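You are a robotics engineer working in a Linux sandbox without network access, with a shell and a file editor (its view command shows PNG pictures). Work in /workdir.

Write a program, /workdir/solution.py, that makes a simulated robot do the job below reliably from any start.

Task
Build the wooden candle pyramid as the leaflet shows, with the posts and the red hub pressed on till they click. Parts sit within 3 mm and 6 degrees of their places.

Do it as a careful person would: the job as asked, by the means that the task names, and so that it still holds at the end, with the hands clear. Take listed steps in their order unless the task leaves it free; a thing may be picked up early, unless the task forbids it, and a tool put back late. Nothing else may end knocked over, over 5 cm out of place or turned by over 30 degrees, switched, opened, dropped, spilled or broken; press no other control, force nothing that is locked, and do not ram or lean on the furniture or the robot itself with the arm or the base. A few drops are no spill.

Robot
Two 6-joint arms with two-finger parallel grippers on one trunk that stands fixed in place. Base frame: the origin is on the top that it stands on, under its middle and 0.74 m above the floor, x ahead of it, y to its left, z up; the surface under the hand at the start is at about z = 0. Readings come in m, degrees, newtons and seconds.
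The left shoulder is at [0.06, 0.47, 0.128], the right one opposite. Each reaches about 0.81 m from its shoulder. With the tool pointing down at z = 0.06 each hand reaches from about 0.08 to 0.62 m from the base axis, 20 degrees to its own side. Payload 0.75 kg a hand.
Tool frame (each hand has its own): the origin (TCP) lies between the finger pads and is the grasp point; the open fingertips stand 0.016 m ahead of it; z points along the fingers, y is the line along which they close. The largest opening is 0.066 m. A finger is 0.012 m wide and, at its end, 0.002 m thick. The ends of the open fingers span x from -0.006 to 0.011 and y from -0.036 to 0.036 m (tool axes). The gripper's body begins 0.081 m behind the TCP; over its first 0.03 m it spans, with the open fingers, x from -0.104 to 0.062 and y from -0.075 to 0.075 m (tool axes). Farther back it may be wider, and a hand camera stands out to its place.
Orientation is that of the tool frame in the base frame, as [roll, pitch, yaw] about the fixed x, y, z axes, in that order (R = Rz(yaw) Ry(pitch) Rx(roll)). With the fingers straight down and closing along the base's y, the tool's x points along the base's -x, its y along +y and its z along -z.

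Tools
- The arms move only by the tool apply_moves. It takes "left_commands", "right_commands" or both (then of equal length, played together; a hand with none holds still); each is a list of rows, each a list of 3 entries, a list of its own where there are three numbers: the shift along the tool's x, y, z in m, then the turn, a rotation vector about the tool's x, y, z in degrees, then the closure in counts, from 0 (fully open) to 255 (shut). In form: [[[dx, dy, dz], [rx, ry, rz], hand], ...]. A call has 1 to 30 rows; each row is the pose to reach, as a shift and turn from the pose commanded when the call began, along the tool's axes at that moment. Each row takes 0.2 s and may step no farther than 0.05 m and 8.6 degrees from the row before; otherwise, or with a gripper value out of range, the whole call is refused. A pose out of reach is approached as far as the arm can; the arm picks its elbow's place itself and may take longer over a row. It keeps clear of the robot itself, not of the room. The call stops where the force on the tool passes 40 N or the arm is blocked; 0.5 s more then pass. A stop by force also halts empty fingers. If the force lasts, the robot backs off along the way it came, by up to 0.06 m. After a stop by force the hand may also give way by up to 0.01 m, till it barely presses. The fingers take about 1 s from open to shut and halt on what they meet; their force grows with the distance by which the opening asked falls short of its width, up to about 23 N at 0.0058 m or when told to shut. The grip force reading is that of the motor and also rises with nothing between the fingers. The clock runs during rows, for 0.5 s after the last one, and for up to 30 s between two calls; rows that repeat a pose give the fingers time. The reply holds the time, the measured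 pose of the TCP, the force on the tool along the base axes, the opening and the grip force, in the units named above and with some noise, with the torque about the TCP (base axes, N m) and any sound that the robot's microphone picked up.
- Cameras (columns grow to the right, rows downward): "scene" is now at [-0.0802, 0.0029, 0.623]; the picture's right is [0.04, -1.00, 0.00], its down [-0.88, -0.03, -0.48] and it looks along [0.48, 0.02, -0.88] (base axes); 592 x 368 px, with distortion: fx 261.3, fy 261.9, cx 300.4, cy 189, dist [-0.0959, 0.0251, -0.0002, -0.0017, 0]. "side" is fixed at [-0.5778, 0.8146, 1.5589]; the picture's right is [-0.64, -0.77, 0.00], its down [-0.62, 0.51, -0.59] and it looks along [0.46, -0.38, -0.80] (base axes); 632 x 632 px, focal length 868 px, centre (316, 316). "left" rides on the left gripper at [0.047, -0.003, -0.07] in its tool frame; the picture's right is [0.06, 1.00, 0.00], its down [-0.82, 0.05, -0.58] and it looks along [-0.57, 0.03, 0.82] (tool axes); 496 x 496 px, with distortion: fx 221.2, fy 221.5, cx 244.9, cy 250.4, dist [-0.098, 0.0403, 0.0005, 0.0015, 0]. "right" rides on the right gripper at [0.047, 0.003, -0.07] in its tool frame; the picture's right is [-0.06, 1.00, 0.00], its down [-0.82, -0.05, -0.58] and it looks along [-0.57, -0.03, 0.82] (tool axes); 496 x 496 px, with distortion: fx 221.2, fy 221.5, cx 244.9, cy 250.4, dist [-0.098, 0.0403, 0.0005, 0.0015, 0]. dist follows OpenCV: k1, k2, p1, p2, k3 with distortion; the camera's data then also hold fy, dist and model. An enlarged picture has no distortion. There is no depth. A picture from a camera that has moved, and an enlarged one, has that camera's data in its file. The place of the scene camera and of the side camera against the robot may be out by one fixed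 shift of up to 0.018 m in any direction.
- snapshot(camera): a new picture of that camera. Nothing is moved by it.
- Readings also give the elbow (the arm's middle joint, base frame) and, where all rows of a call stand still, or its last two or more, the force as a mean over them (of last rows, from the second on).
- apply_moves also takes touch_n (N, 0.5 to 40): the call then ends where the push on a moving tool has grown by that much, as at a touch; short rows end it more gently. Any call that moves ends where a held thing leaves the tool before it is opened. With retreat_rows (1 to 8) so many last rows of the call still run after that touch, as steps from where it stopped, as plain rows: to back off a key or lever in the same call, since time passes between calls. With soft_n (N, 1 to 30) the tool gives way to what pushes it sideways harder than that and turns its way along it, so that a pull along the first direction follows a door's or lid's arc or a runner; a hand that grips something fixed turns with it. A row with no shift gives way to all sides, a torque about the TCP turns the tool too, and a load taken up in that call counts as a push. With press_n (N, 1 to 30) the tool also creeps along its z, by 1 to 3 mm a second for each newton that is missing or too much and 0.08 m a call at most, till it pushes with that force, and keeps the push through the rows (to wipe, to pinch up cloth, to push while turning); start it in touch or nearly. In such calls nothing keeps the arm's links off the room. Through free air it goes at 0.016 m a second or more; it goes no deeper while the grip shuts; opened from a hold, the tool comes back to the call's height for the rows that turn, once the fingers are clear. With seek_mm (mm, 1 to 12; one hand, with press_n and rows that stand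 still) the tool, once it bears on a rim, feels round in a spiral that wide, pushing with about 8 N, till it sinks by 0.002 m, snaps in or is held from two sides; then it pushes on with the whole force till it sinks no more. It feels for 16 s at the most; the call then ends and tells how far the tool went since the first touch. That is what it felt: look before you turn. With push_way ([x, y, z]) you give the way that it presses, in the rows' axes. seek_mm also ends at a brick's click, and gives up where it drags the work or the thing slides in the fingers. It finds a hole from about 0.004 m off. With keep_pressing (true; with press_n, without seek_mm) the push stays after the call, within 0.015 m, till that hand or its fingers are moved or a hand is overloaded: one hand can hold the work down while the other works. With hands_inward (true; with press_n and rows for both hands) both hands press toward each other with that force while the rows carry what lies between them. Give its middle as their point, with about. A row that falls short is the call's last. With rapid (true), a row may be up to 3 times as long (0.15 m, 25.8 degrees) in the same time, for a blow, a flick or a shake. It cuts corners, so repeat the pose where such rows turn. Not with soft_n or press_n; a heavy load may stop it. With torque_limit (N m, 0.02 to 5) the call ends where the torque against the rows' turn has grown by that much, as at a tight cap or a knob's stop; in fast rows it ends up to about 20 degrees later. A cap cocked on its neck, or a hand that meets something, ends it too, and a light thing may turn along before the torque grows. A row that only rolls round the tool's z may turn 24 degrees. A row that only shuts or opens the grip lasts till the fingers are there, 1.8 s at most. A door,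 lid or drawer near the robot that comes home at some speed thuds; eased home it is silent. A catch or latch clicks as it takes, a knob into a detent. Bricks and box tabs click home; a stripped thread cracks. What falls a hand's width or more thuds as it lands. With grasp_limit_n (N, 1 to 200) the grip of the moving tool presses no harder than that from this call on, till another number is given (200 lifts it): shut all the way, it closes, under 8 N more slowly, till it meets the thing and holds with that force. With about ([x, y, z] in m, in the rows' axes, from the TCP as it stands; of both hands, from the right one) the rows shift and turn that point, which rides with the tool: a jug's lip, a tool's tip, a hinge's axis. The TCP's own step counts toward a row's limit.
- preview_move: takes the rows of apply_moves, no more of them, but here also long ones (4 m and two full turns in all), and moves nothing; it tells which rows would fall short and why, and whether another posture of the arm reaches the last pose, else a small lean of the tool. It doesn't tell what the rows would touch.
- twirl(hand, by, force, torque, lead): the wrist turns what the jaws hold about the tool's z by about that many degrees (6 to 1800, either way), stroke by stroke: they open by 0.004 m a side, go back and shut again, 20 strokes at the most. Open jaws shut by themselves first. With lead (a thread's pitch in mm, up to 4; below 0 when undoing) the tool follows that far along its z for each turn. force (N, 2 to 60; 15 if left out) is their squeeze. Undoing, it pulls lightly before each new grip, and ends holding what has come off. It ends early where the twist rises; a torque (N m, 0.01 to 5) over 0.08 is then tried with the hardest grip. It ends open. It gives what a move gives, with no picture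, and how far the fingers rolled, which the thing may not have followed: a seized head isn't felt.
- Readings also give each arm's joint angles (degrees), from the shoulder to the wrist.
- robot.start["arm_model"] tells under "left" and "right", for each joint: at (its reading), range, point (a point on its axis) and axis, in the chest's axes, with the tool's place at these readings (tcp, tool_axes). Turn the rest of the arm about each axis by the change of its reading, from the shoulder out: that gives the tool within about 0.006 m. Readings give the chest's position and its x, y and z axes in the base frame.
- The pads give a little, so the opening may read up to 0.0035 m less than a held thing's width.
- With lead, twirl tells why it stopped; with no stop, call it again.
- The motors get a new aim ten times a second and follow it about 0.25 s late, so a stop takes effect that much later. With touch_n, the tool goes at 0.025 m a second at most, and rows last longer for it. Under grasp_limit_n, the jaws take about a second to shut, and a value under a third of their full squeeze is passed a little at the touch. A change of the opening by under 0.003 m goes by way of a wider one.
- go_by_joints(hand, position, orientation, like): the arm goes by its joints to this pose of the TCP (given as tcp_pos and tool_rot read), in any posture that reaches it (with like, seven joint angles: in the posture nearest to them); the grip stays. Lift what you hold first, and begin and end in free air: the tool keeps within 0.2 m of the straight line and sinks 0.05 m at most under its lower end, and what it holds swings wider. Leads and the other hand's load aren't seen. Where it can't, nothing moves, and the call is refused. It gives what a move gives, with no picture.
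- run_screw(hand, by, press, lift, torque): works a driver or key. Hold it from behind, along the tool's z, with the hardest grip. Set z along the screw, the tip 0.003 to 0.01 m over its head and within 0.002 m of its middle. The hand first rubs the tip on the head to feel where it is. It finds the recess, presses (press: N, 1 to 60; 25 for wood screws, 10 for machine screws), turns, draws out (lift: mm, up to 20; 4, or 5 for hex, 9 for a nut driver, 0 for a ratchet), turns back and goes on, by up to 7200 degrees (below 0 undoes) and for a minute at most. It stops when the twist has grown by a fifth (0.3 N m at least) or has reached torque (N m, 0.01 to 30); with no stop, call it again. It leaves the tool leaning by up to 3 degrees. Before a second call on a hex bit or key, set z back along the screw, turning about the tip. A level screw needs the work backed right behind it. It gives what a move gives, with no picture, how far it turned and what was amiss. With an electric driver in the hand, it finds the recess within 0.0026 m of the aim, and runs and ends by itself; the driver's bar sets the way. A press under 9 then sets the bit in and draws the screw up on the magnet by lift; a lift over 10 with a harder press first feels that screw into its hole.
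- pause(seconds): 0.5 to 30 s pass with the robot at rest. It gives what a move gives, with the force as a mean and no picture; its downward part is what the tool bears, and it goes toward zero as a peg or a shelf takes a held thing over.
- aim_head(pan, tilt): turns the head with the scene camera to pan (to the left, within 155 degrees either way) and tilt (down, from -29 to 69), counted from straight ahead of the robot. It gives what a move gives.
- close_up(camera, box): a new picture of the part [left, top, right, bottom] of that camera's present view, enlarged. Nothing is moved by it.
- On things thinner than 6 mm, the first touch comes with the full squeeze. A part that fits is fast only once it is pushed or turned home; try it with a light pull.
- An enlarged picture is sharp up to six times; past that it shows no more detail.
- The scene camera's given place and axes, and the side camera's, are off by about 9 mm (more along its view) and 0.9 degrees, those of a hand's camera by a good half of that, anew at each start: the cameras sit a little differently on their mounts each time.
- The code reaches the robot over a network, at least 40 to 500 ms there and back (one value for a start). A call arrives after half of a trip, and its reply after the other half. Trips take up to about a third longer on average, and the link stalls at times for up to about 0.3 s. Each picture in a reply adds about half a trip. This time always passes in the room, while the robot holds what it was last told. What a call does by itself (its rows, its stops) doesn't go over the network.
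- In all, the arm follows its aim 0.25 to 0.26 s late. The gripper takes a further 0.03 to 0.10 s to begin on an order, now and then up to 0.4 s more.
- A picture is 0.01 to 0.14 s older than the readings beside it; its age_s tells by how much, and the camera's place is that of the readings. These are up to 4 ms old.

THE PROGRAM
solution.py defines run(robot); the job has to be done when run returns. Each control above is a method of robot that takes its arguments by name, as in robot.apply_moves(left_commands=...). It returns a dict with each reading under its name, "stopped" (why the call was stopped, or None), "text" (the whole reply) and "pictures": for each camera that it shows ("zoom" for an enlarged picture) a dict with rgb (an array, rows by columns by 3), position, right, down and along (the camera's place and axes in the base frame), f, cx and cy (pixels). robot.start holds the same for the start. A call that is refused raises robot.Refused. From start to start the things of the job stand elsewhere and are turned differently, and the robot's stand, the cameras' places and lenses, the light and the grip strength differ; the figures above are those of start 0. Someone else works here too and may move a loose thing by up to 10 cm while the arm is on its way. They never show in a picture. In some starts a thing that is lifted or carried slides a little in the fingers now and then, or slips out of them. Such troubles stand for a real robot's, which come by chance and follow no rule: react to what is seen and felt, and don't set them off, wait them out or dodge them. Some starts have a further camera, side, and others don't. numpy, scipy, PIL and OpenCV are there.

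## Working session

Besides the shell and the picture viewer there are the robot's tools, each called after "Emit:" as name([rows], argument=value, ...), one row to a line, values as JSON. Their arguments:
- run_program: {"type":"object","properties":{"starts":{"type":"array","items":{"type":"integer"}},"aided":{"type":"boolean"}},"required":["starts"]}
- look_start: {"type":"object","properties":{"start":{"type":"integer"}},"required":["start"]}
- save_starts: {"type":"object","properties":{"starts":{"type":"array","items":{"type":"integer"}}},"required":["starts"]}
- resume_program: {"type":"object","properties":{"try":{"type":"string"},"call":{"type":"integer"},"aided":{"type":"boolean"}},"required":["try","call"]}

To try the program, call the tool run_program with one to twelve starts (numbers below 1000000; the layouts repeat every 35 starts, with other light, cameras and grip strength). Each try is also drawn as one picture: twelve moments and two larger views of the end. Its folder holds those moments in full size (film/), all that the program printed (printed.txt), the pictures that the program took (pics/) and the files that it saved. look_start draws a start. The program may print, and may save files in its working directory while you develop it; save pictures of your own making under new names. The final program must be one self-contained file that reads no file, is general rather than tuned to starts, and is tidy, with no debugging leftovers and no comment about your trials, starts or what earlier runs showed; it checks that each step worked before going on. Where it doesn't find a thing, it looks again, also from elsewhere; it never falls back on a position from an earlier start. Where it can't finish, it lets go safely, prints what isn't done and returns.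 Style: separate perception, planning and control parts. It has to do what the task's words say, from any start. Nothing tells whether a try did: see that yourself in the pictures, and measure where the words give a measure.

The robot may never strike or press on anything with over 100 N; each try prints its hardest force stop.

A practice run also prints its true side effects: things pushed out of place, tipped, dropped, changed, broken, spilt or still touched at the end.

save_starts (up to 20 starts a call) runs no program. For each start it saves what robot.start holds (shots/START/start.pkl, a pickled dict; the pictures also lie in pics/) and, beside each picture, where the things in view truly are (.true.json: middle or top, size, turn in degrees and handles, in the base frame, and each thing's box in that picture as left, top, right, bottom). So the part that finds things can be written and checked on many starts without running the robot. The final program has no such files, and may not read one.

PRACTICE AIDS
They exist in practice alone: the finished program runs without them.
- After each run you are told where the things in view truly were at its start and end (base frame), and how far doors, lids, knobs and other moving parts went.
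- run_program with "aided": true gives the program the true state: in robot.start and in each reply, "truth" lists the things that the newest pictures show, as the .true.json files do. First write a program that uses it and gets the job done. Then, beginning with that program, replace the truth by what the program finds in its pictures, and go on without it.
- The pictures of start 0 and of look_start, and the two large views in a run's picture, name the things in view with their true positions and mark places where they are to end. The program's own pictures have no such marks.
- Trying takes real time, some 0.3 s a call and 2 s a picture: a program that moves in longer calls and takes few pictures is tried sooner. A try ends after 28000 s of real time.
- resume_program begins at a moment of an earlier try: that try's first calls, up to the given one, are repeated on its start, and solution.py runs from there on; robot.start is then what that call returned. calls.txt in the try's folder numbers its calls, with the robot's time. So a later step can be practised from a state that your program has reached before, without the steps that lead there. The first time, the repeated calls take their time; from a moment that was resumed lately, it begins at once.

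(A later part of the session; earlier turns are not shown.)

Emit:
run_program(starts=[0,1,2,3,4,6,7,8,9,10,12,17], aided=true)

```text
start 0: the program ran to its end; ended at 1091 s after 551 calls; force stops 0; side effects: none; picture: runs/027_start0/film.png
truly, at the start (base frame, m): pyramid base middle [0.394, -0.011, 0.016], turned -68.0 degrees; turntable middle [0.498, -0.279, 0.076], turned -177.0 degrees; wooden snowman middle [0.282, -0.396, 0.025], turned 106.0 degrees; wooden snowman middle [0.134, 0.05, 0.025], turned 170.0 degrees; wooden snowman middle [0.241, -0.255, 0.025], turned -145.0 degrees; small red candle middle [0.472, -0.178, 0.028], turned -52.0 degrees; small red candle middle [0.179, 0.044, 0.028], turned -81.0 degrees; red crossbar middle [0.255, 0.41, 0.006], turned -165.0 degrees; wooden vane middle [0.266, 0.544, 0.006], turned -34.0 degrees; wooden vane middle [0.145, 0.254, 0.006], turned 170.0 degrees; wooden vane middle [0.369, 0.343, 0.02], turned -180.0 degrees; wooden vane middle [0.266, 0.196, 0.006], turned 114.0 degrees; wooden vane middle [0.503, 0.31, 0.006], turned -126.0 degrees; wooden vane middle [0.494, 0.209, 0.006], turned 152.0 degrees; turned post middle [0.231, -0.109, 0.061], turned -92.0 degrees; turned post middle [0.508, -0.381, 0.061], turned -85.0 degrees
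truly, at the end (base frame, m): pyramid base middle [0.395, -0.011, 0.016], turned -68.0 degrees; turntable middle [0.394, -0.011, 0.095], turned 50.0 degrees; wooden snowman middle [0.359, -0.009, 0.052], turned -53.0 degrees; wooden snowman middle [0.42, -0.033, 0.052], turned 99.0 degrees; wooden snowman middle [0.4, 0.023, 0.052], turned 146.0 degrees; small red candle middle [0.471, 0.02, 0.046], turned -14.0 degrees; small red candle middle [0.319, -0.042, 0.046], turned -88.0 degrees; red crossbar middle [0.395, -0.011, 0.127], turned 112.0 degrees; wooden vane middle [0.389, -0.077, 0.174], turned -94.0 degrees; wooden vane middle [0.449, -0.048, 0.174], turned -34.0 degrees; wooden vane middle [0.399, 0.055, 0.175], turned 86.0 degrees; wooden vane middle [0.454, 0.018, 0.175], turned 26.0 degrees; wooden vane middle [0.339, 0.026, 0.174], turned 146.0 degrees; wooden vane middle [0.334, -0.04, 0.175], turned -154.0 degrees; turned post middle [0.367, 0.057, 0.077], turned -70.0 degrees; turned post middle [0.422, -0.08, 0.077], turned -47.0 degrees
The pyramid is built.

start 1: the program ran to its end; ended at 1263 s after 627 calls; force stops 0; side effects: none; picture: runs/027_start1/film.png
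truly, at the start (base frame, m): pyramid base middle [0.302, -0.104, 0.016], turned -15.0 degrees; turntable middle [0.446, -0.336, 0.076], turned -176.0 degrees; wooden snowman middle [0.13, -0.363, 0.025], turned 54.0 degrees; wooden snowman middle [0.293, -0.427, 0.025], turned 72.0 degrees; wooden snowman middle [0.315, -0.283, 0.025], turned 166.0 degrees; small red candle middle [0.129, -0.296, 0.028], turned 171.0 degrees; small red candle middle [0.551, -0.244, 0.028], turned 142.0 degrees; red crossbar middle [0.19, 0.067, 0.006], turned -171.0 degrees; wooden vane middle [0.347, 0.234, 0.006], turned -62.0 degrees; wooden vane middle [0.191, 0.347, 0.006], turned -67.0 degrees; wooden vane middle [0.311, 0.395, 0.006], turned 4.0 degrees; wooden vane middle [0.134, 0.194, 0.006], turned -45.0 degrees; wooden vane middle [0.487, 0.298, 0.006], turned 60.0 degrees; wooden vane middle [0.473, -0.056, 0.006], turned 67.0 degrees; turned post middle [0.34, -0.356, 0.061], turned -116.0 degrees; turned post middle [0.272, -0.378, 0.061], turned -87.0 degrees
truly, at the end (base frame, m): pyramid base middle [0.302, -0.104, 0.016], turned -15.0 degrees; turntable middle [0.302, -0.104, 0.095], turned 170.0 degrees; wooden snowman middle [0.329, -0.125, 0.052], turned -16.0 degrees; wooden snowman middle [0.271, -0.116, 0.052], turned -28.0 degrees; wooden snowman middle [0.308, -0.07, 0.052], turned 142.0 degrees; small red candle middle [0.324, -0.025, 0.046], turned -95.0 degrees; small red candle middle [0.28, -0.183, 0.046], turned 175.0 degrees; red crossbar middle [0.302, -0.103, 0.127], turned 165.0 degrees; wooden vane middle [0.239, -0.125, 0.174], turned -161.0 degrees; wooden vane middle [0.365, -0.082, 0.174], turned 19.0 degrees; wooden vane middle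 [0.352, -0.147, 0.174], turned -41.0 degrees; wooden vane middle [0.29, -0.169, 0.174], turned -101.0 degrees; wooden vane middle [0.252, -0.06, 0.174], turned 139.0 degrees; wooden vane middle [0.315, -0.038, 0.174], turned 79.0 degrees; turned post middle [0.373, -0.124, 0.077], turned -148.0 degrees; turned post middle [0.231, -0.084, 0.077], turned -89.0 degrees
Setback: the turntable or its seat has shifted
The pyramid is built.

start 2: the program ran to its end; ended at 1286 s after 691 calls; force stops 0; side effects: none; picture: runs/027_start2/film.png
truly, at the start (base frame, m): pyramid base middle [0.341, -0.004, 0.016], turned -91.0 degrees; turntable middle [0.487, -0.293, 0.076], turned -91.0 degrees; wooden snowman middle [0.165, -0.036, 0.025], turned 133.0 degrees; wooden snowman middle [0.406, -0.15, 0.025], turned -46.0 degrees; wooden snowman middle [0.233, -0.337, 0.025], turned 131.0 degrees; small red candle middle [0.271, -0.145, 0.028], turned -17.0 degrees; small red candle middle [0.288, -0.253, 0.028], turned -54.0 degrees; red crossbar middle [0.147, 0.309, 0.006], turned 122.0 degrees; wooden vane middle [0.311, 0.346, 0.006], turned -91.0 degrees; wooden vane middle [0.493, 0.364, 0.006], turned -94.0 degrees; wooden vane middle [0.532, 0.04, 0.006], turned -103.0 degrees; wooden vane middle [0.502, 0.234, 0.006], turned -21.0 degrees; wooden vane middle [0.293, 0.179, 0.006], turned -171.0 degrees; wooden vane middle [0.137, 0.104, 0.006], turned -137.0 degrees; turned post middle [0.32, -0.205, 0.061], turned -114.0 degrees; turned post middle [0.333, -0.363, 0.061], turned -67.0 degrees
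truly, at the end (base frame, m): pyramid base middle [0.341, -0.004, 0.016], turned -91.0 degrees; turntable middle [0.341, -0.004, 0.095], turned 76.0 degrees; wooden snowman middle [0.317, -0.028, 0.052], turned -31.0 degrees; wooden snowman middle [0.332, 0.029, 0.052], turned 102.0 degrees; wooden snowman middle [0.374, -0.013, 0.052], turned 4.0 degrees; small red candle middle [0.259, -0.003, 0.046], turned -5.0 degrees; small red candle middle [0.423, -0.005, 0.046], turned -90.0 degrees; red crossbar middle [0.34, -0.004, 0.127], turned 89.0 degrees; wooden vane middle [0.343, -0.07, 0.175], turned -89.0 degrees; wooden vane middle [0.284, -0.039, 0.175], turned -149.0 degrees; wooden vane middle [0.339, 0.062, 0.174], turned 91.0 degrees; wooden vane middle [0.399, -0.036, 0.175], turned -29.0 degrees; wooden vane middle [0.282, 0.028, 0.174], turned 151.0 degrees; wooden vane middle [0.398, 0.031, 0.174], turned 31.0 degrees; turned post middle [0.34, -0.078, 0.077], turned -99.0 degrees; turned post middle [0.342, 0.07, 0.077], turned -143.0 degrees
Setback: the snowman or its seat has shifted
Setback: the snowman or its seat has shifted
Setback: the hub is not where it was
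Setback: the hub is not where it was
Setback: the hub is not where it was
Setback: the hub is not where it was
The pyramid is built.

start 3: the program ran to its end; ended at 730 s after 387 calls; force stops 0; side effects: none; picture: runs/027_start3/film.png
truly, at the start (base frame, m): pyramid base middle [0.331, -0.063, 0.016], turned -88.0 degrees; turntable middle [0.431, -0.263, 0.076], turned -6.0 degrees; wooden snowman middle [0.438, -0.43, 0.025], turned -104.0 degrees; wooden snowman middle [0.516, -0.27, 0.025], turned 99.0 degrees; wooden snowman middle [0.278, -0.387, 0.025], turned 106.0 degrees; small red candle middle [0.403, -0.35, 0.028], turned 125.0 degrees; small red candle middle [0.297, -0.289, 0.028], turned 122.0 degrees; red crossbar middle [0.275, 0.159, 0.006], turned -90.0 degrees; wooden vane middle [0.502, 0.411, 0.006], turned 67.0 degrees; wooden vane middle [0.388, 0.448, 0.006], turned 62.0 degrees; wooden vane middle [0.285, 0.347, 0.006], turned 106.0 degrees; wooden vane middle [0.369, 0.193, 0.02], turned -180.0 degrees; wooden vane middle [0.493, 0.164, 0.006], turned -58.0 degrees; wooden vane middle [0.161, 0.151, 0.006], turned 125.0 degrees; turned post middle [0.245, -0.315, 0.061], turned -87.0 degrees; turned post middle [0.505, -0.463, 0.061], turned -88.0 degrees
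truly, at the end (base frame, m): pyramid base middle [0.331, -0.063, 0.016], turned -88.0 degrees; turntable middle [0.331, -0.063, 0.095], turned -38.0 degrees; wooden snowman middle [0.318, -0.031, 0.052], turned -90.0 degrees; wooden snowman middle [0.309, -0.089, 0.052], turned 152.0 degrees; wooden snowman middle [0.344, -0.032, 0.052], turned -88.0 degrees; small red candle middle [0.403, -0.35, 0.028], turned 125.0 degrees; small red candle middle [0.297, -0.289, 0.028], turned 122.0 degrees; red crossbar middle [0.275, 0.159, 0.006], turned -90.0 degrees; wooden vane middle [0.502, 0.411, 0.006], turned 67.0 degrees; wooden vane middle [0.388, 0.448, 0.006], turned 62.0 degrees; wooden vane middle [0.285, 0.347, 0.006], turned 106.0 degrees; wooden vane middle [0.369, 0.193, 0.02], turned -180.0 degrees; wooden vane middle [0.493, 0.164, 0.006], turned -58.0 degrees; wooden vane middle [0.161, 0.151, 0.006], turned 125.0 degrees; turned post middle [0.245, -0.315, 0.061], turned -87.0 degrees; turned post middle [0.505, -0.463, 0.061], turned -88.0 degrees
t of reach, approached as far as the arm can
Setback: left hand out of reach, approached as far as the arm can
Setback: left hand out of reach, approached as far as the arm can
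Setback: left hand out of reach, approached as far as the arm can
Setback: left hand out of reach, approached as far as the arm can
Setback: left hand out of reach, approached as far as the arm can
Setback: left hand out of reach, approached as far as the arm can
Setback: left hand out of reach, approached as far as the arm can
Setback: left hand out of reach, approached as far as the arm can
Setback: left hand out of reach, approached as far as the arm can
Setback: left hand out of reach, approached as far as the arm can
Setback: left hand out of reach, approached as far as the arm can
Setback: left hand out of reach, approached as far as the arm can
Setback: left hand out of reach, approached as far as the arm can
Setback: left hand out of reach, approached as far as the arm can
Setback: left hand out of reach, approached as far as the arm can
Setback: left hand out of reach, approached as far as the arm can
Setback: left hand out of reach, approached as far as the arm can
Setback: left hand out of reach, approached as far as the arm can
Setback: left hand out of reach, approached as far as the arm can
Setback: left hand out of reach, approached as far as the arm can
Setback: left hand out of reach, approached as far as the arm can
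Setback: left hand out of reach, approached as far as the arm can
Setback: left hand out of reach, approached as far as the arm can
Setback: left hand out of reach, approached as far as the arm can
Setback: left hand out of reach, approached as far as the arm can
Setback: left hand out of reach, approached as far as the arm can
Setback: left hand out of reach, approached as far as the arm can
Setback: left hand out of reach, approached as far as the arm can
Setback: left hand out of reach, approached as far as the arm can
Setback: left hand out of reach, approached as far as the arm can
Setback: left hand out of reach, approached as far as the arm can
Setback: left hand out of reach, approached as far as the arm can
Setback: left hand out of reach, approached as far as the arm can
Setback: left hand out of reach, approached as far as the arm can
Setback: left hand out of reach, approached as far as the arm can
Not done: fitting 2 x snowman, fitting 2 x post, fitting 2 x candle, fitting 1 x crossbar, fitting 1 x hub, fitting 6 x vane, clearing the hands

start 4: the program ran to its end; ended at 1425 s after 783 calls; force stops 0; side effects: none; picture: runs/027_start4/film.png
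truly, at the start (base frame, m): pyramid base middle [0.286, -0.052, 0.016], turned 179.0 degrees; turntable middle [0.12, -0.264, 0.076], turned -161.0 degrees; wooden snowman middle [0.496, -0.194, 0.025], turned 146.0 degrees; wooden snowman middle [0.299, -0.411, 0.025], turned -79.0 degrees; wooden snowman middle [0.427, -0.197, 0.025], turned -53.0 degrees; small red candle middle [0.223, -0.261, 0.028], turned -21.0 degrees; small red candle middle [0.284, -0.34, 0.028], turned -66.0 degrees; red crossbar middle [0.16, 0.285, 0.006], turned 110.0 degrees; wooden vane middle [0.209, 0.482, 0.006], turned -109.0 degrees; wooden vane middle [0.319, 0.343, 0.02], turned -180.0 degrees; wooden vane middle [0.319, 0.293, 0.02], turned -180.0 degrees; wooden vane middle [0.277, 0.175, 0.006], turned -145.0 degrees; wooden vane middle [0.464, 0.13, 0.006], turned -130.0 degrees; wooden vane middle [0.095, 0.076, 0.006], turned 110.0 degrees; turned post middle [0.377, -0.284, 0.061], turned -129.0 degrees; turned post middle [0.377, -0.378, 0.061], turned -97.0 degrees
truly, at the end (base frame, m): pyramid base middle [0.285, -0.052, 0.016], turned 179.0 degrees; turntable middle [0.285, -0.052, 0.095], turned -86.0 degrees; wooden snowman middle [0.212, -0.088, 0.027], turned -160.0 degrees; wooden snowman middle [0.301, -0.021, 0.052], turned 27.0 degrees; wooden snowman middle [0.251, -0.054, 0.052], turned -39.0 degrees; small red candle middle [0.284, -0.134, 0.046], turned -12.0 degrees; small red candle middle [0.286, 0.03, 0.046], turned -113.0 degrees; red crossbar middle [0.285, -0.052, 0.127], turned 179.0 degrees; wooden vane middle [0.349, -0.032, 0.174], turned 17.0 degrees; wooden vane middle [0.271, -0.117, 0.175], turned -103.0 degrees; wooden vane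 middle [0.334, -0.097, 0.174], turned -43.0 degrees; wooden vane middle [0.222, -0.072, 0.175], turned -163.0 degrees; wooden vane middle [0.236, -0.007, 0.175], turned 137.0 degrees; wooden vane middle [0.3, 0.013, 0.174], turned 77.0 degrees; turned post middle [0.359, -0.053, 0.077], turned -115.0 degrees; turned post middle [0.211, -0.051, 0.077], turned -53.0 degrees
Setback: the snowman did not stay where it was put
Setback: the snowman or its seat has shifted
Setback: the snowman did not go home
Setback: the candle would not go in
Setback: the crossbar would not go in
Setback: the hub is not where it was
The pyramid is built.

start 6: the program ran to its end; ended at 569 s after 290 calls; force stops 0; side effects: none; picture: runs/027_start6/film.png
truly, at the start (base frame, m): pyramid base middle [0.398, 0.03, 0.016], turned -91.0 degrees; turntable middle [0.426, -0.262, 0.076], turned 168.0 degrees; wooden snowman middle [0.552, -0.146, 0.025], turned -19.0 degrees; wooden snowman middle [0.116, -0.282, 0.025], turned 104.0 degrees; wooden snowman middle [0.557, -0.192, 0.025], turned -78.0 degrees; small red candle middle [0.566, -0.334, 0.028], turned 27.0 degrees; small red candle middle [0.201, -0.169, 0.028], turned -165.0 degrees; red crossbar middle [0.258, 0.281, 0.006], turned -89.0 degrees; wooden vane middle [0.275, 0.524, 0.006], turned 14.0 degrees; wooden vane middle [0.37, 0.393, 0.02], turned -180.0 degrees; wooden vane middle [0.37, 0.343, 0.02], turned -180.0 degrees; wooden vane middle [0.139, 0.196, 0.006], turned 84.0 degrees; wooden vane middle [0.494, 0.312, 0.006], turned -116.0 degrees; wooden vane middle [0.326, 0.261, 0.006], turned 36.0 degrees; turned post middle [0.24, -0.127, 0.061], turned -115.0 degrees; turned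 post middle [0.406, -0.38, 0.061], turned -92.0 degrees
truly, at the end (base frame, m): pyramid base middle [0.398, 0.03, 0.016], turned -91.0 degrees; turntable middle [0.399, 0.03, 0.095], turned -116.0 degrees; wooden snowman middle [0.4, 0.089, 0.027], turned 86.0 degrees; wooden snowman middle [0.368, 0.044, 0.052], turned 80.0 degrees; wooden snowman middle [0.401, -0.004, 0.052], turned -25.0 degrees; small red candle middle [0.566, -0.334, 0.028], turned 27.0 degrees; small red candle middle [0.201, -0.169, 0.028], turned -165.0 degrees; red crossbar middle [0.258, 0.281, 0.006], turned -89.0 degrees; wooden vane middle [0.275, 0.524, 0.006], turned 14.0 degrees; wooden vane middle [0.37, 0.393, 0.02], turned -180.0 degrees; wooden vane middle [0.37, 0.343, 0.02], turned -180.0 degrees; wooden vane middle [0.139, 0.196, 0.006], turned 84.0 degrees; wooden vane middle [0.494, 0.312, 0.006], turned -116.0 degrees; wooden vane middle [0.326, 0.261, 0.006], turned 36.0 degrees; turned post middle [0.527, 0.084, 0.01], turned -170.0 degrees; turned post middle [0.397, -0.044, 0.077], turned -61.0 degrees
Setback: stopped in row 3 (left hand): the held thing left the tool; the commanded pose is now the measured one
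Setback: left hand out of reach, approached as far as the arm can
Setback: no post can be brought to its place
Setback: no post can be brought to its place
Setback: no post can be brought to its place
Not done: fitting 1 x post, fitting 2 x candle, fitting 1 x crossbar, fitting 1 x hub, fitting 6 x vane

start 7: the program ran to its end; ended at 1468 s after 863 calls; force stops 0; side effects: none; picture: runs/027_start7/film.png
truly, at the start (base frame, m): pyramid base middle [0.322, 0.034, 0.016], turned -90.0 degrees; turntable middle [0.452, -0.157, 0.076], turned 90.0 degrees; wooden snowman middle [0.468, -0.076, 0.025], turned 88.0 degrees; wooden snowman middle [0.138, -0.066, 0.025], turned -160.0 degrees; wooden snowman middle [0.332, -0.153, 0.025], turned 91.0 degrees; small red candle middle [0.236, -0.108, 0.028], turned 24.0 degrees; small red candle middle [0.086, -0.231, 0.028], turned 51.0 degrees; red crossbar middle [0.456, 0.528, 0.006], turned 166.0 degrees; wooden vane middle [0.106, 0.172, 0.006], turned -125.0 degrees; wooden vane middle [0.478, 0.289, 0.006], turned 36.0 degrees; wooden vane middle [0.162, 0.354, 0.006], turned 4.0 degrees; wooden vane middle [0.366, 0.285, 0.02], turned 179.0 degrees; wooden vane middle [0.283, 0.209, 0.006], turned 14.0 degrees; wooden vane middle [0.544, 0.05, 0.006], turned -102.0 degrees; turned post middle [0.351, -0.211, 0.061], turned -66.0 degrees; turned post middle [0.384, -0.354, 0.061], turned -56.0 degrees
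truly, at the end (base frame, m): pyramid base middle [0.32, 0.029, 0.016], turned -90.0 degrees; turntable middle [0.319, 0.029, 0.095], turned 161.0 degrees; wooden snowman middle [0.331, 0.061, 0.052], turned -123.0 degrees; wooden snowman middle [0.342, 0.003, 0.052], turned -47.0 degrees; wooden snowman middle [0.286, 0.023, 0.052], turned 146.0 degrees; small red candle middle [0.238, 0.029, 0.046], turned 18.0 degrees; small red candle middle [0.401, 0.029, 0.046], turned -175.0 degrees; red crossbar middle [0.319, 0.029, 0.127], turned 90.0 degrees; wooden vane middle [0.382, 0.006, 0.174], turned -21.0 degrees; wooden vane middle [0.331, -0.036, 0.175], turned -80.0 degrees; wooden vane middle [0.309, 0.095, 0.174], turned 99.0 degrees; wooden vane middle [0.268, -0.013, 0.174], turned -141.0 degrees; wooden vane middle [0.371, 0.071, 0.174], turned 39.0 degrees; wooden vane middle [0.257, 0.052, 0.175], turned 160.0 degrees; turned post middle [0.319, -0.045, 0.077], turned -51.0 degrees; turned post middle [0.32, 0.103, 0.077], turned 20.0 degrees
Setback: the turntable is not where it was
Setback: the snowman did not go home
Setback: the crossbar would not go in
Setback: the crossbar would not go in
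Setback: the crossbar would not go in
Setback: the crossbar would not go in
Setback: the crossbar would not go in
Setback: stopped in row 1 (left hand): the held thing left the tool; the commanded pose is now the measured one
The pyramid is built.

start 8: the program ran to its end; ended at 618 s after 455 calls; force stops 0; side effects: none; picture: runs/027_start8/film.png
truly, at the start (base frame, m): pyramid base middle [0.34, 0.023, 0.016], turned -90.0 degrees; turntable middle [0.288, -0.478, 0.076], turned 134.0 degrees; wooden snowman middle [0.513, 0.108, 0.025], turned 139.0 degrees; wooden snowman middle [0.232, -0.275, 0.025], turned 164.0 degrees; wooden snowman middle [0.265, -0.149, 0.025], turned -12.0 degrees; small red candle middle [0.415, -0.176, 0.028], turned 99.0 degrees; small red candle middle [0.484, 0.019, 0.028], turned 2.0 degrees; red crossbar middle [0.07, 0.129, 0.006], turned 87.0 degrees; wooden vane middle [0.369, 0.443, 0.02], turned -180.0 degrees; wooden vane middle [0.369, 0.393, 0.02], turned -180.0 degrees; wooden vane middle [0.207, 0.535, 0.006], turned 98.0 degrees; wooden vane middle [0.474, 0.324, 0.006], turned 49.0 degrees; wooden vane middle [0.486, 0.198, 0.006], turned -88.0 degrees; wooden vane middle [0.258, 0.235, 0.006], turned -72.0 degrees; turned post middle [0.367, -0.195, 0.061], turned -116.0 degrees; turned post middle [0.478, -0.355, 0.061], turned -89.0 degrees
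truly, at the end (base frame, m): pyramid base middle [0.34, 0.023, 0.016], turned -90.0 degrees; turntable middle [0.34, 0.023, 0.095], turned -76.0 degrees; wooden snowman middle [0.307, 0.014, 0.052], turned 142.0 degrees; wooden snowman middle [0.364, -0.002, 0.052], turned 101.0 degrees; wooden snowman middle [0.349, 0.055, 0.052], turned -27.0 degrees; small red candle middle [0.415, -0.176, 0.028], turned 99.0 degrees; small red candle middle [0.484, 0.019, 0.028], turned 2.0 degrees; red crossbar middle [0.07, 0.129, 0.006], turned 87.0 degrees; wooden vane middle [0.369, 0.443, 0.02], turned -180.0 degrees; wooden vane middle [0.369, 0.393, 0.02], turned -180.0 degrees; wooden vane middle [0.207, 0.535, 0.006], turned 98.0 degrees; wooden vane middle [0.474, 0.324, 0.006], turned 49.0 degrees; wooden vane middle [0.486, 0.198, 0.006], turned -88.0 degrees; wooden vane middle [0.258, 0.235, 0.006], turned -72.0 degrees; turned post middle [0.367, -0.195, 0.061], turned -116.0 degrees; turned post middle [0.478, -0.355, 0.061], turned -89.0 degrees
Setback: the snowman did not stay where it was put
Setback: the snowman or its seat has shifted
Setback: the snowman did not stay where it was put
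Setback: no snowman can be brought to its place
Setback: no snowman can be brought to its place
Setback: no snowman can be brought to its place
Not done: fitting 2 x snowman, fitting 2 x post, fitting 2 x candle, fitting 1 x crossbar, fitting 1 x hub, fitting 6 x vane

start 9: the program ran to its end; ended at 1058 s after 580 calls; force stops 0; side effects: none; picture: runs/027_start9/film.png
truly, at the start (base frame, m): pyramid base middle [0.34, 0.023, 0.016], turned -90.0 degrees; turntable middle [0.527, -0.154, 0.076], turned 71.0 degrees; wooden snowman middle [0.236, -0.26, 0.025], turned -178.0 degrees; wooden snowman middle [0.181, 0.111, 0.025], turned 80.0 degrees; wooden snowman middle [0.522, -0.356, 0.025], turned 89.0 degrees; small red candle middle [0.351, -0.116, 0.028], turned 4.0 degrees; small red candle middle [0.398, -0.31, 0.028], turned 157.0 degrees; red crossbar middle [0.149, 0.209, 0.006], turned 25.0 degrees; wooden vane middle [0.512, 0.08, 0.006], turned -80.0 degrees; wooden vane middle [0.495, 0.313, 0.006], turned 173.0 degrees; wooden vane middle [0.498, 0.492, 0.006], turned 26.0 degrees; wooden vane middle [0.351, 0.29, 0.02], turned -178.0 degrees; wooden vane middle [0.141, 0.336, 0.006], turned 44.0 degrees; wooden vane middle [0.47, 0.231, 0.006], turned 47.0 degrees; turned post middle [0.351, -0.256, 0.061], turned -127.0 degrees; turned post middle [0.523, -0.317, 0.061], turned -91.0 degrees
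truly, at the end (base frame, m): pyramid base middle [0.339, 0.02, 0.016], turned -90.0 degrees; turntable middle [0.339, 0.02, 0.095], turned -57.0 degrees; wooden snowman middle [0.311, 0.001, 0.052], turned -163.0 degrees; wooden snowman middle [0.337, 0.054, 0.052], turned -57.0 degrees; wooden snowman middle [0.37, 0.005, 0.052], turned -132.0 degrees; small red candle middle [0.257, 0.02, 0.046], turned 29.0 degrees; small red candle middle [0.422, 0.02, 0.046], turned -89.0 degrees; red crossbar middle [0.34, 0.02, 0.127], turned 90.0 degrees; wooden vane middle [0.326, -0.045, 0.174], turned -102.0 degrees; wooden vane middle [0.389, -0.024, 0.174], turned -41.0 degrees; wooden vane middle [0.289, 0.064, 0.174], turned 139.0 degrees; wooden vane middle [0.402, 0.041, 0.175], turned 19.0 degrees; wooden vane middle [0.353, 0.085, 0.175], turned 79.0 degrees; wooden vane middle [0.276, -0.001, 0.175], turned -161.0 degrees; turned post middle [0.339, 0.094, 0.077], turned -56.0 degrees; turned post middle [0.339, -0.054, 0.077], turned -48.0 degrees
The pyramid is built.

start 10: the program ran to its end; ended at 1618 s after 737 calls; force stops 0; side effects: none; picture: runs/027_start10/film.png
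truly, at the start (base frame, m): pyramid base middle [0.257, 0.032, 0.016], turned -6.0 degrees; turntable middle [0.316, -0.195, 0.076], turned -171.0 degrees; wooden snowman middle [0.446, -0.064, 0.025], turned -127.0 degrees; wooden snowman middle [0.091, -0.318, 0.025], turned -128.0 degrees; wooden snowman middle [0.193, -0.265, 0.025], turned -21.0 degrees; small red candle middle [0.277, -0.406, 0.028], turned 123.0 degrees; small red candle middle [0.389, -0.3, 0.028], turned 161.0 degrees; red crossbar middle [-0.024, 0.148, 0.006], turned -125.0 degrees; wooden vane middle [0.211, 0.492, 0.006], turned -144.0 degrees; wooden vane middle [0.385, 0.291, 0.006], turned 129.0 degrees; wooden vane middle [0.173, 0.348, 0.006], turned -78.0 degrees; wooden vane middle [0.071, 0.221, 0.006], turned 79.0 degrees; wooden vane middle [0.27, 0.243, 0.02], turned 180.0 degrees; wooden vane middle [0.27, 0.193, 0.02], turned 180.0 degrees; turned post middle [0.16, -0.2, 0.061], turned -84.0 degrees; turned post middle [0.197, -0.361, 0.061], turned -124.0 degrees
truly, at the end (base frame, m): pyramid base middle [0.257, 0.032, 0.016], turned -6.0 degrees; turntable middle [0.257, 0.032, 0.095], turned 176.0 degrees; wooden snowman middle [0.227, 0.016, 0.052], turned -65.0 degrees; wooden snowman middle [0.259, 0.066, 0.052], turned 140.0 degrees; wooden snowman middle [0.286, 0.014, 0.052], turned -36.0 degrees; small red candle middle [0.266, 0.113, 0.046], turned 170.0 degrees; small red candle middle [0.249, -0.05, 0.046], turned -119.0 degrees; red crossbar middle [0.257, 0.032, 0.127], turned -6.0 degrees; wooden vane middle [0.322, 0.044, 0.174], turned 11.0 degrees; wooden vane middle [0.235, -0.031, 0.174], turned -109.0 degrees; wooden vane middle [0.192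, 0.02, 0.174], turned -169.0 degrees; wooden vane middle [0.3, -0.019, 0.175], turned -49.0 degrees; wooden vane middle [0.28, 0.094, 0.175], turned 71.0 degrees; wooden vane middle [0.214, 0.082, 0.174], turned 131.0 degrees; turned post middle [0.184, 0.04, 0.077], turned -165.0 degrees; turned post middle [0.331, 0.024, 0.077], turned -160.0 degrees
Setback: the snowman is not where it was
Setback: the snowman or its seat has shifted
Setback: no snowman can be brought to its place
The pyramid is built.

start 12: the program ran to its end; ended at 951 s after 397 calls; force stops 0; side effects: none; picture: runs/027_start12/film.png
truly, at the start (base frame, m): pyramid base middle [0.214, -0.001, 0.016], turned 80.0 degrees; turntable middle [0.408, -0.141, 0.076], turned 92.0 degrees; wooden snowman middle [0.465, 0.01, 0.025], turned 59.0 degrees; wooden snowman middle [0.139, -0.357, 0.025], turned -72.0 degrees; wooden snowman middle [0.211, -0.463, 0.025], turned 40.0 degrees; small red candle middle [0.161, -0.15, 0.028], turned 21.0 degrees; small red candle middle [0.405, 0.086, 0.028], turned 115.0 degrees; red crossbar middle [0.182, 0.27, 0.006], turned 123.0 degrees; wooden vane middle [0.225, 0.484, 0.006], turned 20.0 degrees; wooden vane middle [0.489, 0.145, 0.006], turned 122.0 degrees; wooden vane middle [0.356, 0.339, 0.02], turned 176.0 degrees; wooden vane middle [0.494, 0.405, 0.006], turned 54.0 degrees; wooden vane middle [0.349, 0.239, 0.02], turned 176.0 degrees; wooden vane middle [0.346, 0.189, 0.02], turned 176.0 degrees; turned post middle [0.264, -0.175, 0.061], turned -100.0 degrees; turned post middle [0.339, -0.323, 0.061], turned -93.0 degrees
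truly, at the end (base frame, m): pyramid base middle [0.214, -0.002, 0.016], turned 80.0 degrees; turntable middle [0.214, -0.002, 0.095], turned -48.0 degrees; wooden snowman middle [0.208, 0.031, 0.052], turned -39.0 degrees; wooden snowman middle [0.247, -0.012, 0.052], turned 89.0 degrees; wooden snowman middle [0.227, -0.078, 0.026], turned -133.0 degrees; small red candle middle [0.161, -0.15, 0.028], turned 21.0 degrees; small red candle middle [0.405, 0.086, 0.028], turned 115.0 degrees; red crossbar middle [0.182, 0.27, 0.006], turned 123.0 degrees; wooden vane middle [0.225, 0.484, 0.006], turned 20.0 degrees; wooden vane middle [0.489, 0.145, 0.006], turned 122.0 degrees; wooden vane middle [0.356, 0.339, 0.02], turned 176.0 degrees; wooden vane middle [0.494, 0.405, 0.006], turned 54.0 degrees; wooden vane middle [0.349, 0.239, 0.02], turned 176.0 degrees; wooden vane middle [0.346, 0.189, 0.02], turned 176.0 degrees; turned post middle [0.264, -0.175, 0.061], turned -100.0 degrees; turned post middle [0.339, -0.323, 0.061], turned -93.0 degrees
Setback: the snowman did not stay where it was put
Setback: the snowman or its seat has shifted
Setback: the snowman is not where it was
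Setback: no snowman can be brought to its place
Setback: no snowman can be brought to its place
Setback: no snowman can be brought to its place
Setback: no snowman can be brought to its place
Not done: fitting 1 x snowman, fitting 2 x post, fitting 2 x candle, fitting 1 x crossbar, fitting 1 x hub, fitting 6 x vane

start 17: the program ran to its end; ended at 1156 s after 645 calls; force stops 0; side effects: none; picture: runs/027_start17/film.png
truly, at the start (base frame, m): pyramid base middle [0.29, -0.005, 0.016], turned -90.0 degrees; turntable middle [0.47, -0.2, 0.076], turned -77.0 degrees; wooden snowman middle [0.35, -0.266, 0.025], turned -54.0 degrees; wooden snowman middle [0.426, -0.405, 0.025], turned -75.0 degrees; wooden snowman middle [0.232, -0.473, 0.025], turned 164.0 degrees; small red candle middle [0.502, -0.297, 0.028], turned -50.0 degrees; small red candle middle [0.209, -0.351, 0.028], turned -57.0 degrees; red crossbar middle [0.066, 0.343, 0.006], turned -167.0 degrees; wooden vane middle [0.25, 0.266, 0.006], turned 137.0 degrees; wooden vane middle [0.059, 0.222, 0.006], turned 164.0 degrees; wooden vane middle [0.438, 0.233, 0.006], turned 44.0 degrees; wooden vane middle [0.278, 0.444, 0.006], turned -52.0 degrees; wooden vane middle [0.132, -0.027, 0.006], turned 83.0 degrees; wooden vane middle [0.203, 0.183, 0.006], turned 9.0 degrees; turned post middle [0.243, -0.251, 0.061], turned -119.0 degrees; turned post middle [0.29, -0.341, 0.061], turned -93.0 degrees
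truly, at the end (base frame, m): pyramid base middle [0.288, -0.008, 0.016], turned -89.0 degrees; turntable middle [0.288, -0.008, 0.095], turned 152.0 degrees; wooden snowman middle [0.306, -0.037, 0.052], turned -66.0 degrees; wooden snowman middle [0.304, 0.022, 0.052], turned 105.0 degrees; wooden snowman middle [0.254, -0.009, 0.052], turned -147.0 degrees; small red candle middle [0.206, -0.01, 0.046], turned -167.0 degrees; red crossbar middle [0.288, -0.008, 0.127], turned -89.0 degrees; wooden vane middle [0.351, 0.012, 0.175], turned 18.0 degrees; wooden vane middle [0.337, -0.053, 0.175], turned -42.0 degrees; wooden vane middle [0.239, 0.037, 0.174], turned 138.0 degrees; wooden vane middle [0.273, -0.073, 0.174], turned -102.0 degrees; wooden vane middle [0.302, 0.057, 0.174], turned 78.0 degrees; wooden vane middle [0.225, -0.028, 0.174], turned -162.0 degrees; turned post middle [0.287, 0.066, 0.077], turned -103.0 degrees; turned post middle [0.289, -0.082, 0.077], turned -65.0 degrees; red hub middle [0.288, -0.008, 0.181], turned -102.0 degrees
Setback: the candle would not go in
The pyramid is built.
```

```bash
cd /workdir; for s in 0 1 2 3 4 6 7 8 9 10 12 17; do echo "== $s $(grep END runs/027_start$s/log.txt | sed 's/.*real/real/')"; done; grep -v "TEXT\|travel" runs/027_start12/log.txt | sed -n '/PICK snowman/,$p' | cut -c1-200 | head -120
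```

```text
== 0 real 2158 cpu 164 {'measure': 99, 'measure_turning': 19, 'search': 18, 'route': 5, 'next_move': 15, 'seat_for': 1, 'spot_for': 3}
== 1 real 2380 cpu 206 {'measure': 131, 'measure_turning': 22, 'search': 18, 'route': 8, 'next_move': 19, 'seat_for': 1, 'spot_for': 0}
== 2 real 2418 cpu 215 {'measure': 120, 'measure_turning': 28, 'search': 26, 'route': 9, 'next_move': 21, 'seat_for': 1, 'spot_for': 6}
== 3 real 1731 cpu 317 {'measure': 110, 'measure_turning': 8, 'search': 261, 'route': 1, 'next_move': 3, 'seat_for': 0}
== 4 real 2691 cpu 284 {'measure': 168, 'measure_turning': 28, 'search': 65, 'route': 5, 'next_move': 18, 'seat_for': 1, 'spot_for': 1}
== 6 real 1306 cpu 109 {'measure': 71, 'measure_turning': 13, 'search': 22, 'route': 2, 'next_move': 5, 'seat_for': 1}
== 7 real 2829 cpu 326 {'measure': 224, 'measure_turning': 27, 'search': 28, 'route': 14, 'next_move': 22, 'seat_for': 1, 'spot_for': 1}
== 8 real 1727 cpu 333 {'measure': 158, 'measure_turning': 9, 'search': 281, 'route': 3, 'next_move': 5, 'seat_for': 0}
== 9 real 2195 cpu 201 {'measure': 113, 'measure_turning': 24, 'search': 30, 'route': 14, 'next_move': 21, 'seat_for': 1, 'spot_for': 2}
== 10 real 2770 cpu 313 {'measure': 142, 'measure_turning': 26, 'search': 129, 'route': 8, 'next_move': 15, 'seat_for': 2, 'spot_for': 0}
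== 12 real 2017 cpu 298 {'measure': 104, 'measure_turning': 15, 'search': 188, 'route': 4, 'next_move': 21, 'seat_for': 1, 'spot_for': 0}
== 17 real 2326 cpu 209 {'measure': 131, 'measure_turning': 20, 'search': 31, 'route': 9, 'next_move': 15, 'seat_for': 1, 'spot_for': 2}
[72|142] ===== PICK snowman right cost 4.1 grip 2 spare False at [463.4   5.1   0. ] yaw -0 tilt 0.0 
[75|151]   fit 36 right snowman ok sup 0.91 n 225 sur 1.0 [ 0.61 -0.81 -0.55 -0.07  0.01  1.4 ]
[77|154]   fit 37 right snowman ok sup 0.87 n 228 sur 0.4 [ 0.01 -0.03 -0.14 -0.01  0.01 -0.25]
[78|157]   grasp miss [-0.3   0.57 -0.24 -0.07  0.02 -0.05] F [-7.3 -7.   1.2] gap 38.1 q [51. 42. 71. -2. 35.  7.]
[81|161]   fit 38 right snowman ok sup 0.78 n 224 sur 0.9 [-0.62  0.68  0.13 -0.23  0.25  0.16]
[81|161]   in hand [-1.31 -0.01 -0.2  -0.29 -0.72  0.05] F [ 0.3  0.8 -5.2] gap 21.5 q [50. 39. 69. -1. 39.  6.]
[81|161] ----- FIT snowman right [205.7 -36.1  26.9] yaw 64 tilt 0.2
[83|168]   fit 39 right snowman ok sup 0.74 n 205 sur 0.3 [-0.02 -0.09 -0.01 -0.02 -0.03 -0.01]
[83|168]   fit 40 right turntable ok sup 0.86 n 259 sur 0.6 [-0.3  -0.17 -0.12  0.19  0.01  1.37]
[83|168]   turned turntable by -0.2
[85|171]   fit 41 right snowman ok sup 0.73 n 191 sur 0.1 [-0.02 -0.01  0.02  0.03 -0.04 -0.  ]
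[85|171]   fit 42 right turntable ok sup 0.83 n 260 sur 0.5 [ 0.08 -0.12  0.    0.05  0.07  0.01]
[85|171]   lined up in 1 [-0.   -0.64  0.05  0.14 -0.02  0.  ]
[86|174]   stroke -10.5 [ 0.19 -0.66  1.91 -0.17 -0.24 -0.  ] F [1.1 1.9 3.4] gap 21.5 q [ 62.  15. 110.  39.  36. -74.]
[87|175]   stroke -3.9 [ 0.72 -0.2   0.15 -0.11 -0.52 -0.  ] F [ 0.1 -0.3  6.1] gap 21.5 q [ 62.  16. 110.  40.  36. -75.]
[88|175]   fit 43 right snowman ok sup 0.71/0.69 n 184 sur 0.1 [ 0.    0.01  0.01 -0.   -0.02  0.  ]
[88|175]   fit 44 right turntable ok sup 0.78 n 237 sur 1.3 [-0.15 -0.22 -0.15  0.22  0.   -0.02]
[92|183]   fit 45 right turntable ok sup 0.81 n 256 sur 1.2 [ 0.01  0.39  0.32 -0.01  0.05  3.37]
[92|183]   turned turntable by 1.9
[92|183]   fit 46 right snowman ok sup 0.76 n 172 sur 0.3 [ 0.3   0.05  0.43 -0.36  0.28  0.02]
[92|183]   LEFT snowman seated [ 0.29  0.06  0.43 -0.35  0.27  0.  ]
[92|183]   TRUTH [209. -34.  52.] 122.0 0 believed [206.5 -36.2  27.1] yaw 66 tilt 0.2
[93|183]   presence bas 0.98, rac 0.65, cro 0.84, hub 0.88, van 0.95, van 0.97, van 0.95, van 0.93, van 0.90, van 0.88, pos 0.92, pos 1.00, sno 0.85, sno 0.86, can 0.82, can 0.74, tur 0.96, sno 0.92 
[93|183] ===== PICK snowman right cost 14.8 grip 15 spare True at [ 203.  -466.4   -0. ] yaw -0 tilt 0.0 spot
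[97|200]   fit 47 right snowman ok sup 0.89 n 214 sur 1.3 [-0.1   1.36 -0.28  0.04  0.03  2.73]
[99|203]   fit 48 right snowman ok sup 0.90 n 210 sur 1.2 [-0.54  0.19 -0.3  -0.05 -0.02 -3.58]
[100|206]   grasp miss [-0.96  0.45 -0.26  2.57 -0.63 -2.43] F [2.  0.3 2.9] gap 38.4 q [  3.  11. 132.   1.  78.   0.]
[103|210]   fit 49 right snowman ok sup 0.89 n 205 sur 0.4 [-0.34 -0.13 -0.4  -0.1   0.35  0.04]
[103|210]   in hand [-0.7   0.53 -0.09  2.47 -0.78 -2.46] F [-0.4 -0.1 -4.4] gap 21.4 q [  3.   5. 131.   1.  85.  -0.]
[103|210] ----- SET DOWN snowman [ 361.5 -112.     0. ] yaw -15 tilt 0.0
[105|219]   fit 50 right snowman ok sup 0.88 n 205 sur 0.3 [ 0.01 -0.02 -0.14  0.    0.01  0.01]
[107|223]   stroke -11.5  F [-0.6 -1.2  6.9] gap 21.4 q [ 37.  52.  57.  33. 100.  46.]
[111|229]   fit 51 right snowman ok sup 0.86 n 216 sur 0.3 [ 0.52 -0.21  0.23  0.14  0.12 -0.02]
[111|229]   LEFT snowman loose [ 361.9 -111.7    0.6] yaw -15 tilt 0.3
[111|229]   TRUTH [ 366. -108.   25.] 26.0 0 believed [ 361.9 -111.7    0.6] yaw -15 tilt 0.3
[112|229]   presence bas 0.98, rac 0.63, cro 0.84, hub 1.00, van 0.94, van 0.97, van 0.95, van 0.92, van 0.90, van 0.88, pos 0.93, pos 0.91, sno 0.84, sno 0.87, can 0.79, can 0.76, tur 0.95, sno 0.92 
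[113|239] ===== PICK snowman left cost 3.5 grip 2 spare False at [ 361.9 -111.7    0.6] yaw -15 tilt 0.3 
[116|246]   fit 52 left snowman ok sup 0.85 n 226 sur 0.9 [ 0.49  0.16 -1.22  0.13 -0.19 -0.03]
[118|249]   fit 53 left snowman ok sup 0.87 n 227 sur 0.3 [ 0.09 -0.05 -0.07  0.06  0.04 -0.01]
[119|252]   grasp miss [ 0.1  -1.34 -0.88  0.07  0.01  0.16] F [-5.2 10.   1.7] gap 38.1 q [-61.  49.  58.  -1.  45.  -3.]
[122|256]   fit 54 left snowman ok sup 0.81 n 225 sur 1.5 [-1.29 -0.9  -0.22  0.53  0.5  -0.36]
[122|256]   in hand [-0.71 -0.03 -0.87 -0.08 -0.92 -0.14] F [ 0.4 -1.8 -5.5] gap 22.1 q [-61.  47.  55.  -1.  50.  -2.]
[122|256] ----- FIT snowman left [185.3  19.1  27.1] yaw 6 tilt 0.4
[124|265]   fit 55 left snowman ok sup 0.82 n 207 sur 0.3 [-0.05 -0.04 -0.01  0.05  0.03 -0.01]
[124|265]   fit 56 left turntable ok sup 0.93 n 260 sur 0.8 [ 0.11  0.56 -0.14 -0.2   0.07 -0.5 ]
[124|265]   turned turntable by -0.5
[126|269]   fit 57 left snowman ok sup 0.78 n 189 sur 0.1 [-0.01 -0.01  0.01  0.    0.02 -0.  ]
[126|269]   fit 58 left turntable ok sup 0.90 n 259 sur 0.9 [-0.1  -0.26 -0.19 -0.04 -0.04 -0.07]
[126|269]   lined up in 1 [ 0.37  0.43  0.07 -0.07  0.37  0.  ]
[127|272]   stroke -10.6 [-0.67 -0.72  2.16 -0.14  0.32  0.  ] F [-0.1 -0.9  3.6] gap 22.1 q [-82.  16. 109.  33.  39. -68.]
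[128|273]   stroke -4.2 [ 0.01 -0.46 -0.76 -0.1   0.12  0.  ] F [-0.8 -0.3  5.7] gap 22.1 q [-82.  17. 109.  33.  39. -69.]
[129|273]   fit 59 left snowman ok sup 0.77 n 195 sur 0.1 [ 0.   -0.02  0.   -0.    0.01 -0.  ]
[129|273]   fit 60 left turntable ok sup 0.80 n 260 sur 2.2 [-0.35  0.18 -0.36 -0.07 -0.19 -0.01]
[133|279]   fit 61 left turntable ok sup 0.78 n 260 sur 0.9 [ 0.07 -0.25  0.31 -0.02  0.03 -1.92]
[133|279]   turned turntable by 64.0
[133|279]   fit 62 left snowman FAIL sup 0.22/0.33 n 82 sur 2.1 [-0.93  5.5  -6.85 -3.25 -0.94 -2.27]
[133|279]   FORGET snowman [180.8 -16.2  26.9] yaw 70 tilt 0.2
[133|279] !!!!! SETBACK the snowman did not stay where it was put
[134|279]   presence bas 1.00, rac 0.63, cro 1.00, hub 0.86, van 0.94, van 0.97, van 0.93, van 1.00, van 0.90, van 0.88, pos 0.92, pos 0.90, sno 0.86, can 0.79, can 0.75, tur 0.87, sno 0.65 
[137|290]   fit 63 scene base ok sup 0.90 n 216 sur 0.2 [-0.01  0.04  0.07 -0.02 -0.01  0.02]
[161|332] ===== PICK snowman right cost 15.0 grip 15 spare True at [ 132.4 -357.8    0. ] yaw 0 tilt 0.0 spot
[164|341]   fit 64 right snowman ok sup 0.90 n 217 sur 0.8 [-0.33  0.53 -0.03 -0.    0.03 -0.02]
[166|344]   fit 65 right snowman ok sup 0.94 n 210 sur 0.7 [-0.19  0.14  0.03 -0.03  0.03  0.01]
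[167|347]   grasp miss [-0.71  0.2  -0.01 -0.43 -0.46  0.07] F [1.5 1.5 2.9] gap 38.3 q [ 43.   9. 136.  11.  76.   8.]
[170|351]   fit 66 right snowman ok sup 0.86 n 206 sur 0.7 [-0.48  0.31 -0.51 -0.17  0.2  -0.27]
[170|351]   in hand [-0.37  0.06  0.78 -0.28 -0.41 -0.16] F [-0.4 -0.8 -5. ] gap 21.0 q [ 43.   3. 135.  11.  84.   9.]
[170|351] ----- SET DOWN snowman [ 361.5 -112.     0. ] yaw -45 tilt 0.0
[172|360]   fit 67 right snowman ok sup 0.87 n 206 sur 0.3 [ 0.    0.02 -0.13  0.02 -0.02 -0.01]
[174|364]   stroke -11.2  F [1.2 0.9 6.8] gap 21.0 q [36. 50. 61. 35. 97. 47.]
[178|369]   fit 68 right snowman ok sup 0.88 n 217 sur 0.2 [ 0.2   0.15  0.08 -0.07 -0.18 -0.01]
[178|369]   LEFT snowman loose [ 360.8 -112.2    0.1] yaw -45 tilt 0.2
[178|369]   TRUTH [ 365. -109.   25.] -117.0 0 believed [ 360.8 -112.2    0.1] yaw -45 tilt 0.2
[179|369]   presence bas 0.98, rac 0.66, cro 0.84, hub 1.00, van 0.95, van 0.97, van 0.94, van 0.91, van 0.90, van 0.87, pos 0.93, pos 0.92, sno 0.80, can 0.80, can 0.74, tur 0.89, sno 0.65 
[180|381] ===== PICK snowman left cost 3.7 grip 2 spare False at [ 360.8 -112.2    0.1] yaw -45 tilt 0.2 
[183|389]   fit 69 left snowman ok sup 0.86 n 226 sur 0.7 [ 0.56  0.25 -0.03  0.08 -0.05 -0.01]
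[185|392]   fit 70 left snowman ok sup 0.88 n 227 sur 0.4 [-0.05  0.01 -0.14  0.04  0.05 -0.  ]
[186|395]   grasp miss [ 0.38 -0.7   0.18 -0.11 -0.14  0.34] F [-5.2  9.8  0.3] gap 38.0 q [-61.  49.  58.  -1.  45.  -3.]
[189|399]   fit 71 left snowman ok sup 0.85 n 225 sur 0.7 [-0.6  -0.52 -0.22  0.05  0.51 -0.1 ]
[189|399]   in hand [-1.25  0.05  0.42 -0.12 -1.13  0.32] F [ 1.1 -0.5 -4.2] gap 21.8 q [-61.  47.  55.  -1.  50.  -2.]
[189|399] ----- FIT snowman left [214.9  31.7  27. ] yaw -96 tilt 0.2
[191|406]   fit 72 left snowman ok sup 0.82 n 202 sur 0.2 [-0.05 -0.   -0.05  0.02  0.05 -0.  ]
[191|406]   fit 73 left turntable ok sup 0.81 n 260 sur 1.2 [-0.32 -0.8   0.42 -0.08 -0.1  -1.52]
[191|406]   turned turntable by -64.5
[191|406] !!!!! SETBACK the snowman or its seat has shifted
[192|409] ----- FIT snowman left [243.4   9.3  27. ] yaw -130 tilt 0.2
[194|412]   fit 74 left snowman ok sup 0.83 n 209 sur 0.2 [-0.04 -0.05 -0.03 -0.01  0.06 -0.  ]
[194|412]   fit 75 left turntable ok sup 0.84 n 260 sur 0.8 [ 0.04 -0.33 -0.34 -0.1  -0.13 -0.21]
[194|412]   turned turntable by -0.2
[196|416]   fit 76 left snowman ok sup 0.78 n 182 sur 0.1 [ 0.02 -0.01 -0.01 -0.01  0.02 -0.  ]
[196|416]   fit 77 left turntable ok sup 0.92 n 260 sur 1.1 [-0.32 -0.03  0.01  0.   -0.11 -0.09]
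[199|422]   lined up in 4 [-0.86  0.38  0.31  0.    0.04  0.  ]
[200|424]   stroke -10.8 [-0.59  0.23  1.73 -0.01  0.04  0.  ] F [ 0.5 -0.9  3.8] gap 21.8 q [-54.  32.  83. -37.  69. 104.]
[201|425]   stroke -3.7 [-0.19 -0.09 -0.56 -0.01 -0.04 -0.  ] F [ 0.3 -1.   4.4] gap 21.8 q [-54.  32.  83. -37.  69. 105.]
[202|425]   fit 78 left snowman ok sup 0.80 n 184 sur 0.1 [ 0.01 -0.01 -0.    0.02  0.02 -0.  ]
[202|425]   fit 79 left turntable ok sup 0.87 n 260 sur 1.9 [ 0.22  0.26 -0.28 -0.12  0.17 -0.05]
[206|432]   fit 80 left turntable ok sup 0.85 n 259 sur 0.7 [-0.14 -0.15  0.18 -0.02 -0.05 -2.48]
[206|432]   turned turntable by -13.0
[206|432]   fit 81 left snowman ok sup 0.88 n 180 sur 1.8 [-1.8  -5.91 -0.83  0.14  0.66  9.09]
[206|432]   LEFT snowman seated [ 0.3  -1.16 -0.61  0.19  0.78  0.  ]
[206|432]   TRUTH [247.  11.  52.] 158.0 0 believed [243.    7.5  26.4] yaw -133 tilt 1.0
[207|432]   presence bas 0.98, rac 0.65, cro 0.83, hub 0.86, van 0.94, van 0.96, van 0.94, van 0.91, van 0.91, van 0.87, pos 0.92, pos 0.93, can 0.79, can 1.00, tur 0.89, sno 0.89, sno 0.76 
[210|439]   fit 82 left snowman FAIL sup 0.01 n 128 sur 0.2 [ 0.08 -0.21 -0.88  0.26  0.13  0.02]
[210|439]   FORGET snowman [270.1 -40.5  12.8] yaw -90 tilt 95.5
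[211|439]   fit 83 left snowman FAIL sup 0.25 n 117 sur 0.4 [-0.08  1.98  1.17 -0.4   0.86 -0.03]
[211|439]   FORGET snowman [271.2 -36.9  12.8] yaw -110 tilt 95.5
[212|439]   fit 84 left snowman FAIL sup 0.08 n 95 sur 0.2 [ 0.01 -0.63  0.07 -0.27  0.8  -0.02]
[212|439]   FORGET snowman [260.9 -40.9  12.8] yaw -50 tilt 95.5
[213|439]   fit 85 left snowman FAIL sup 0.38 n 98 sur 1.4 [ 0.08 -3.15 -3.23 -1.38  4.07 -0.13]
[213|439]   FORGET snowman [256.1 -49.1  12.8] yaw -10 tilt 95.5
[214|439]   fit 86 left snowman FAIL sup 0.28 n 58 sur 3.1 [ 0.49 -0.27 -6.67  9.59 13.76  0.71]
[214|439]   FORGET snowman [ 205.3 -103.7   12.8] yaw -60 tilt 95.5
[217|458]   fit 87 left snowman FAIL sup 0.13 n 208 sur 2.3 [-0.29 -8.83  7.06 -2.92  1.23 -0.21]
[217|458]   FORGET snowman [617.4 -61.1  12.8] yaw 150 tilt 95.5
[220|469]   fit 88 left snowman FAIL sup 0.14 n 198 sur 3.4 [-1.2  -8.74 28.61 -0.63  6.25  0.02]
[220|469]   FORGET snowman [610.2 -67.7  12.8] yaw 140 tilt 95.5
[221|469]   fit 89 left snowman FAIL sup 0.16 n 101 sur 2.6 [-0.97 -8.72 20.9  -3.47  1.86 -0.27]
[221|469]   FORGET snowman [ 646.1 -117.7   12.8] yaw 130 tilt 95.5
[222|469]   fit 90 left snowman FAIL sup 0.31 n 118 sur 2.0 [ 0.6   8.77 -7.02  0.75 -0.47  0.05]
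[222|469]   FORGET snowman [572.2 -31.1  12.8] yaw -50 tilt 95.5
[223|469]   fit 91 left snowman FAIL sup 0.09 n 211 sur 2.5 [-1.15 -3.51 20.76 -1.36  3.06 -0.11]
```

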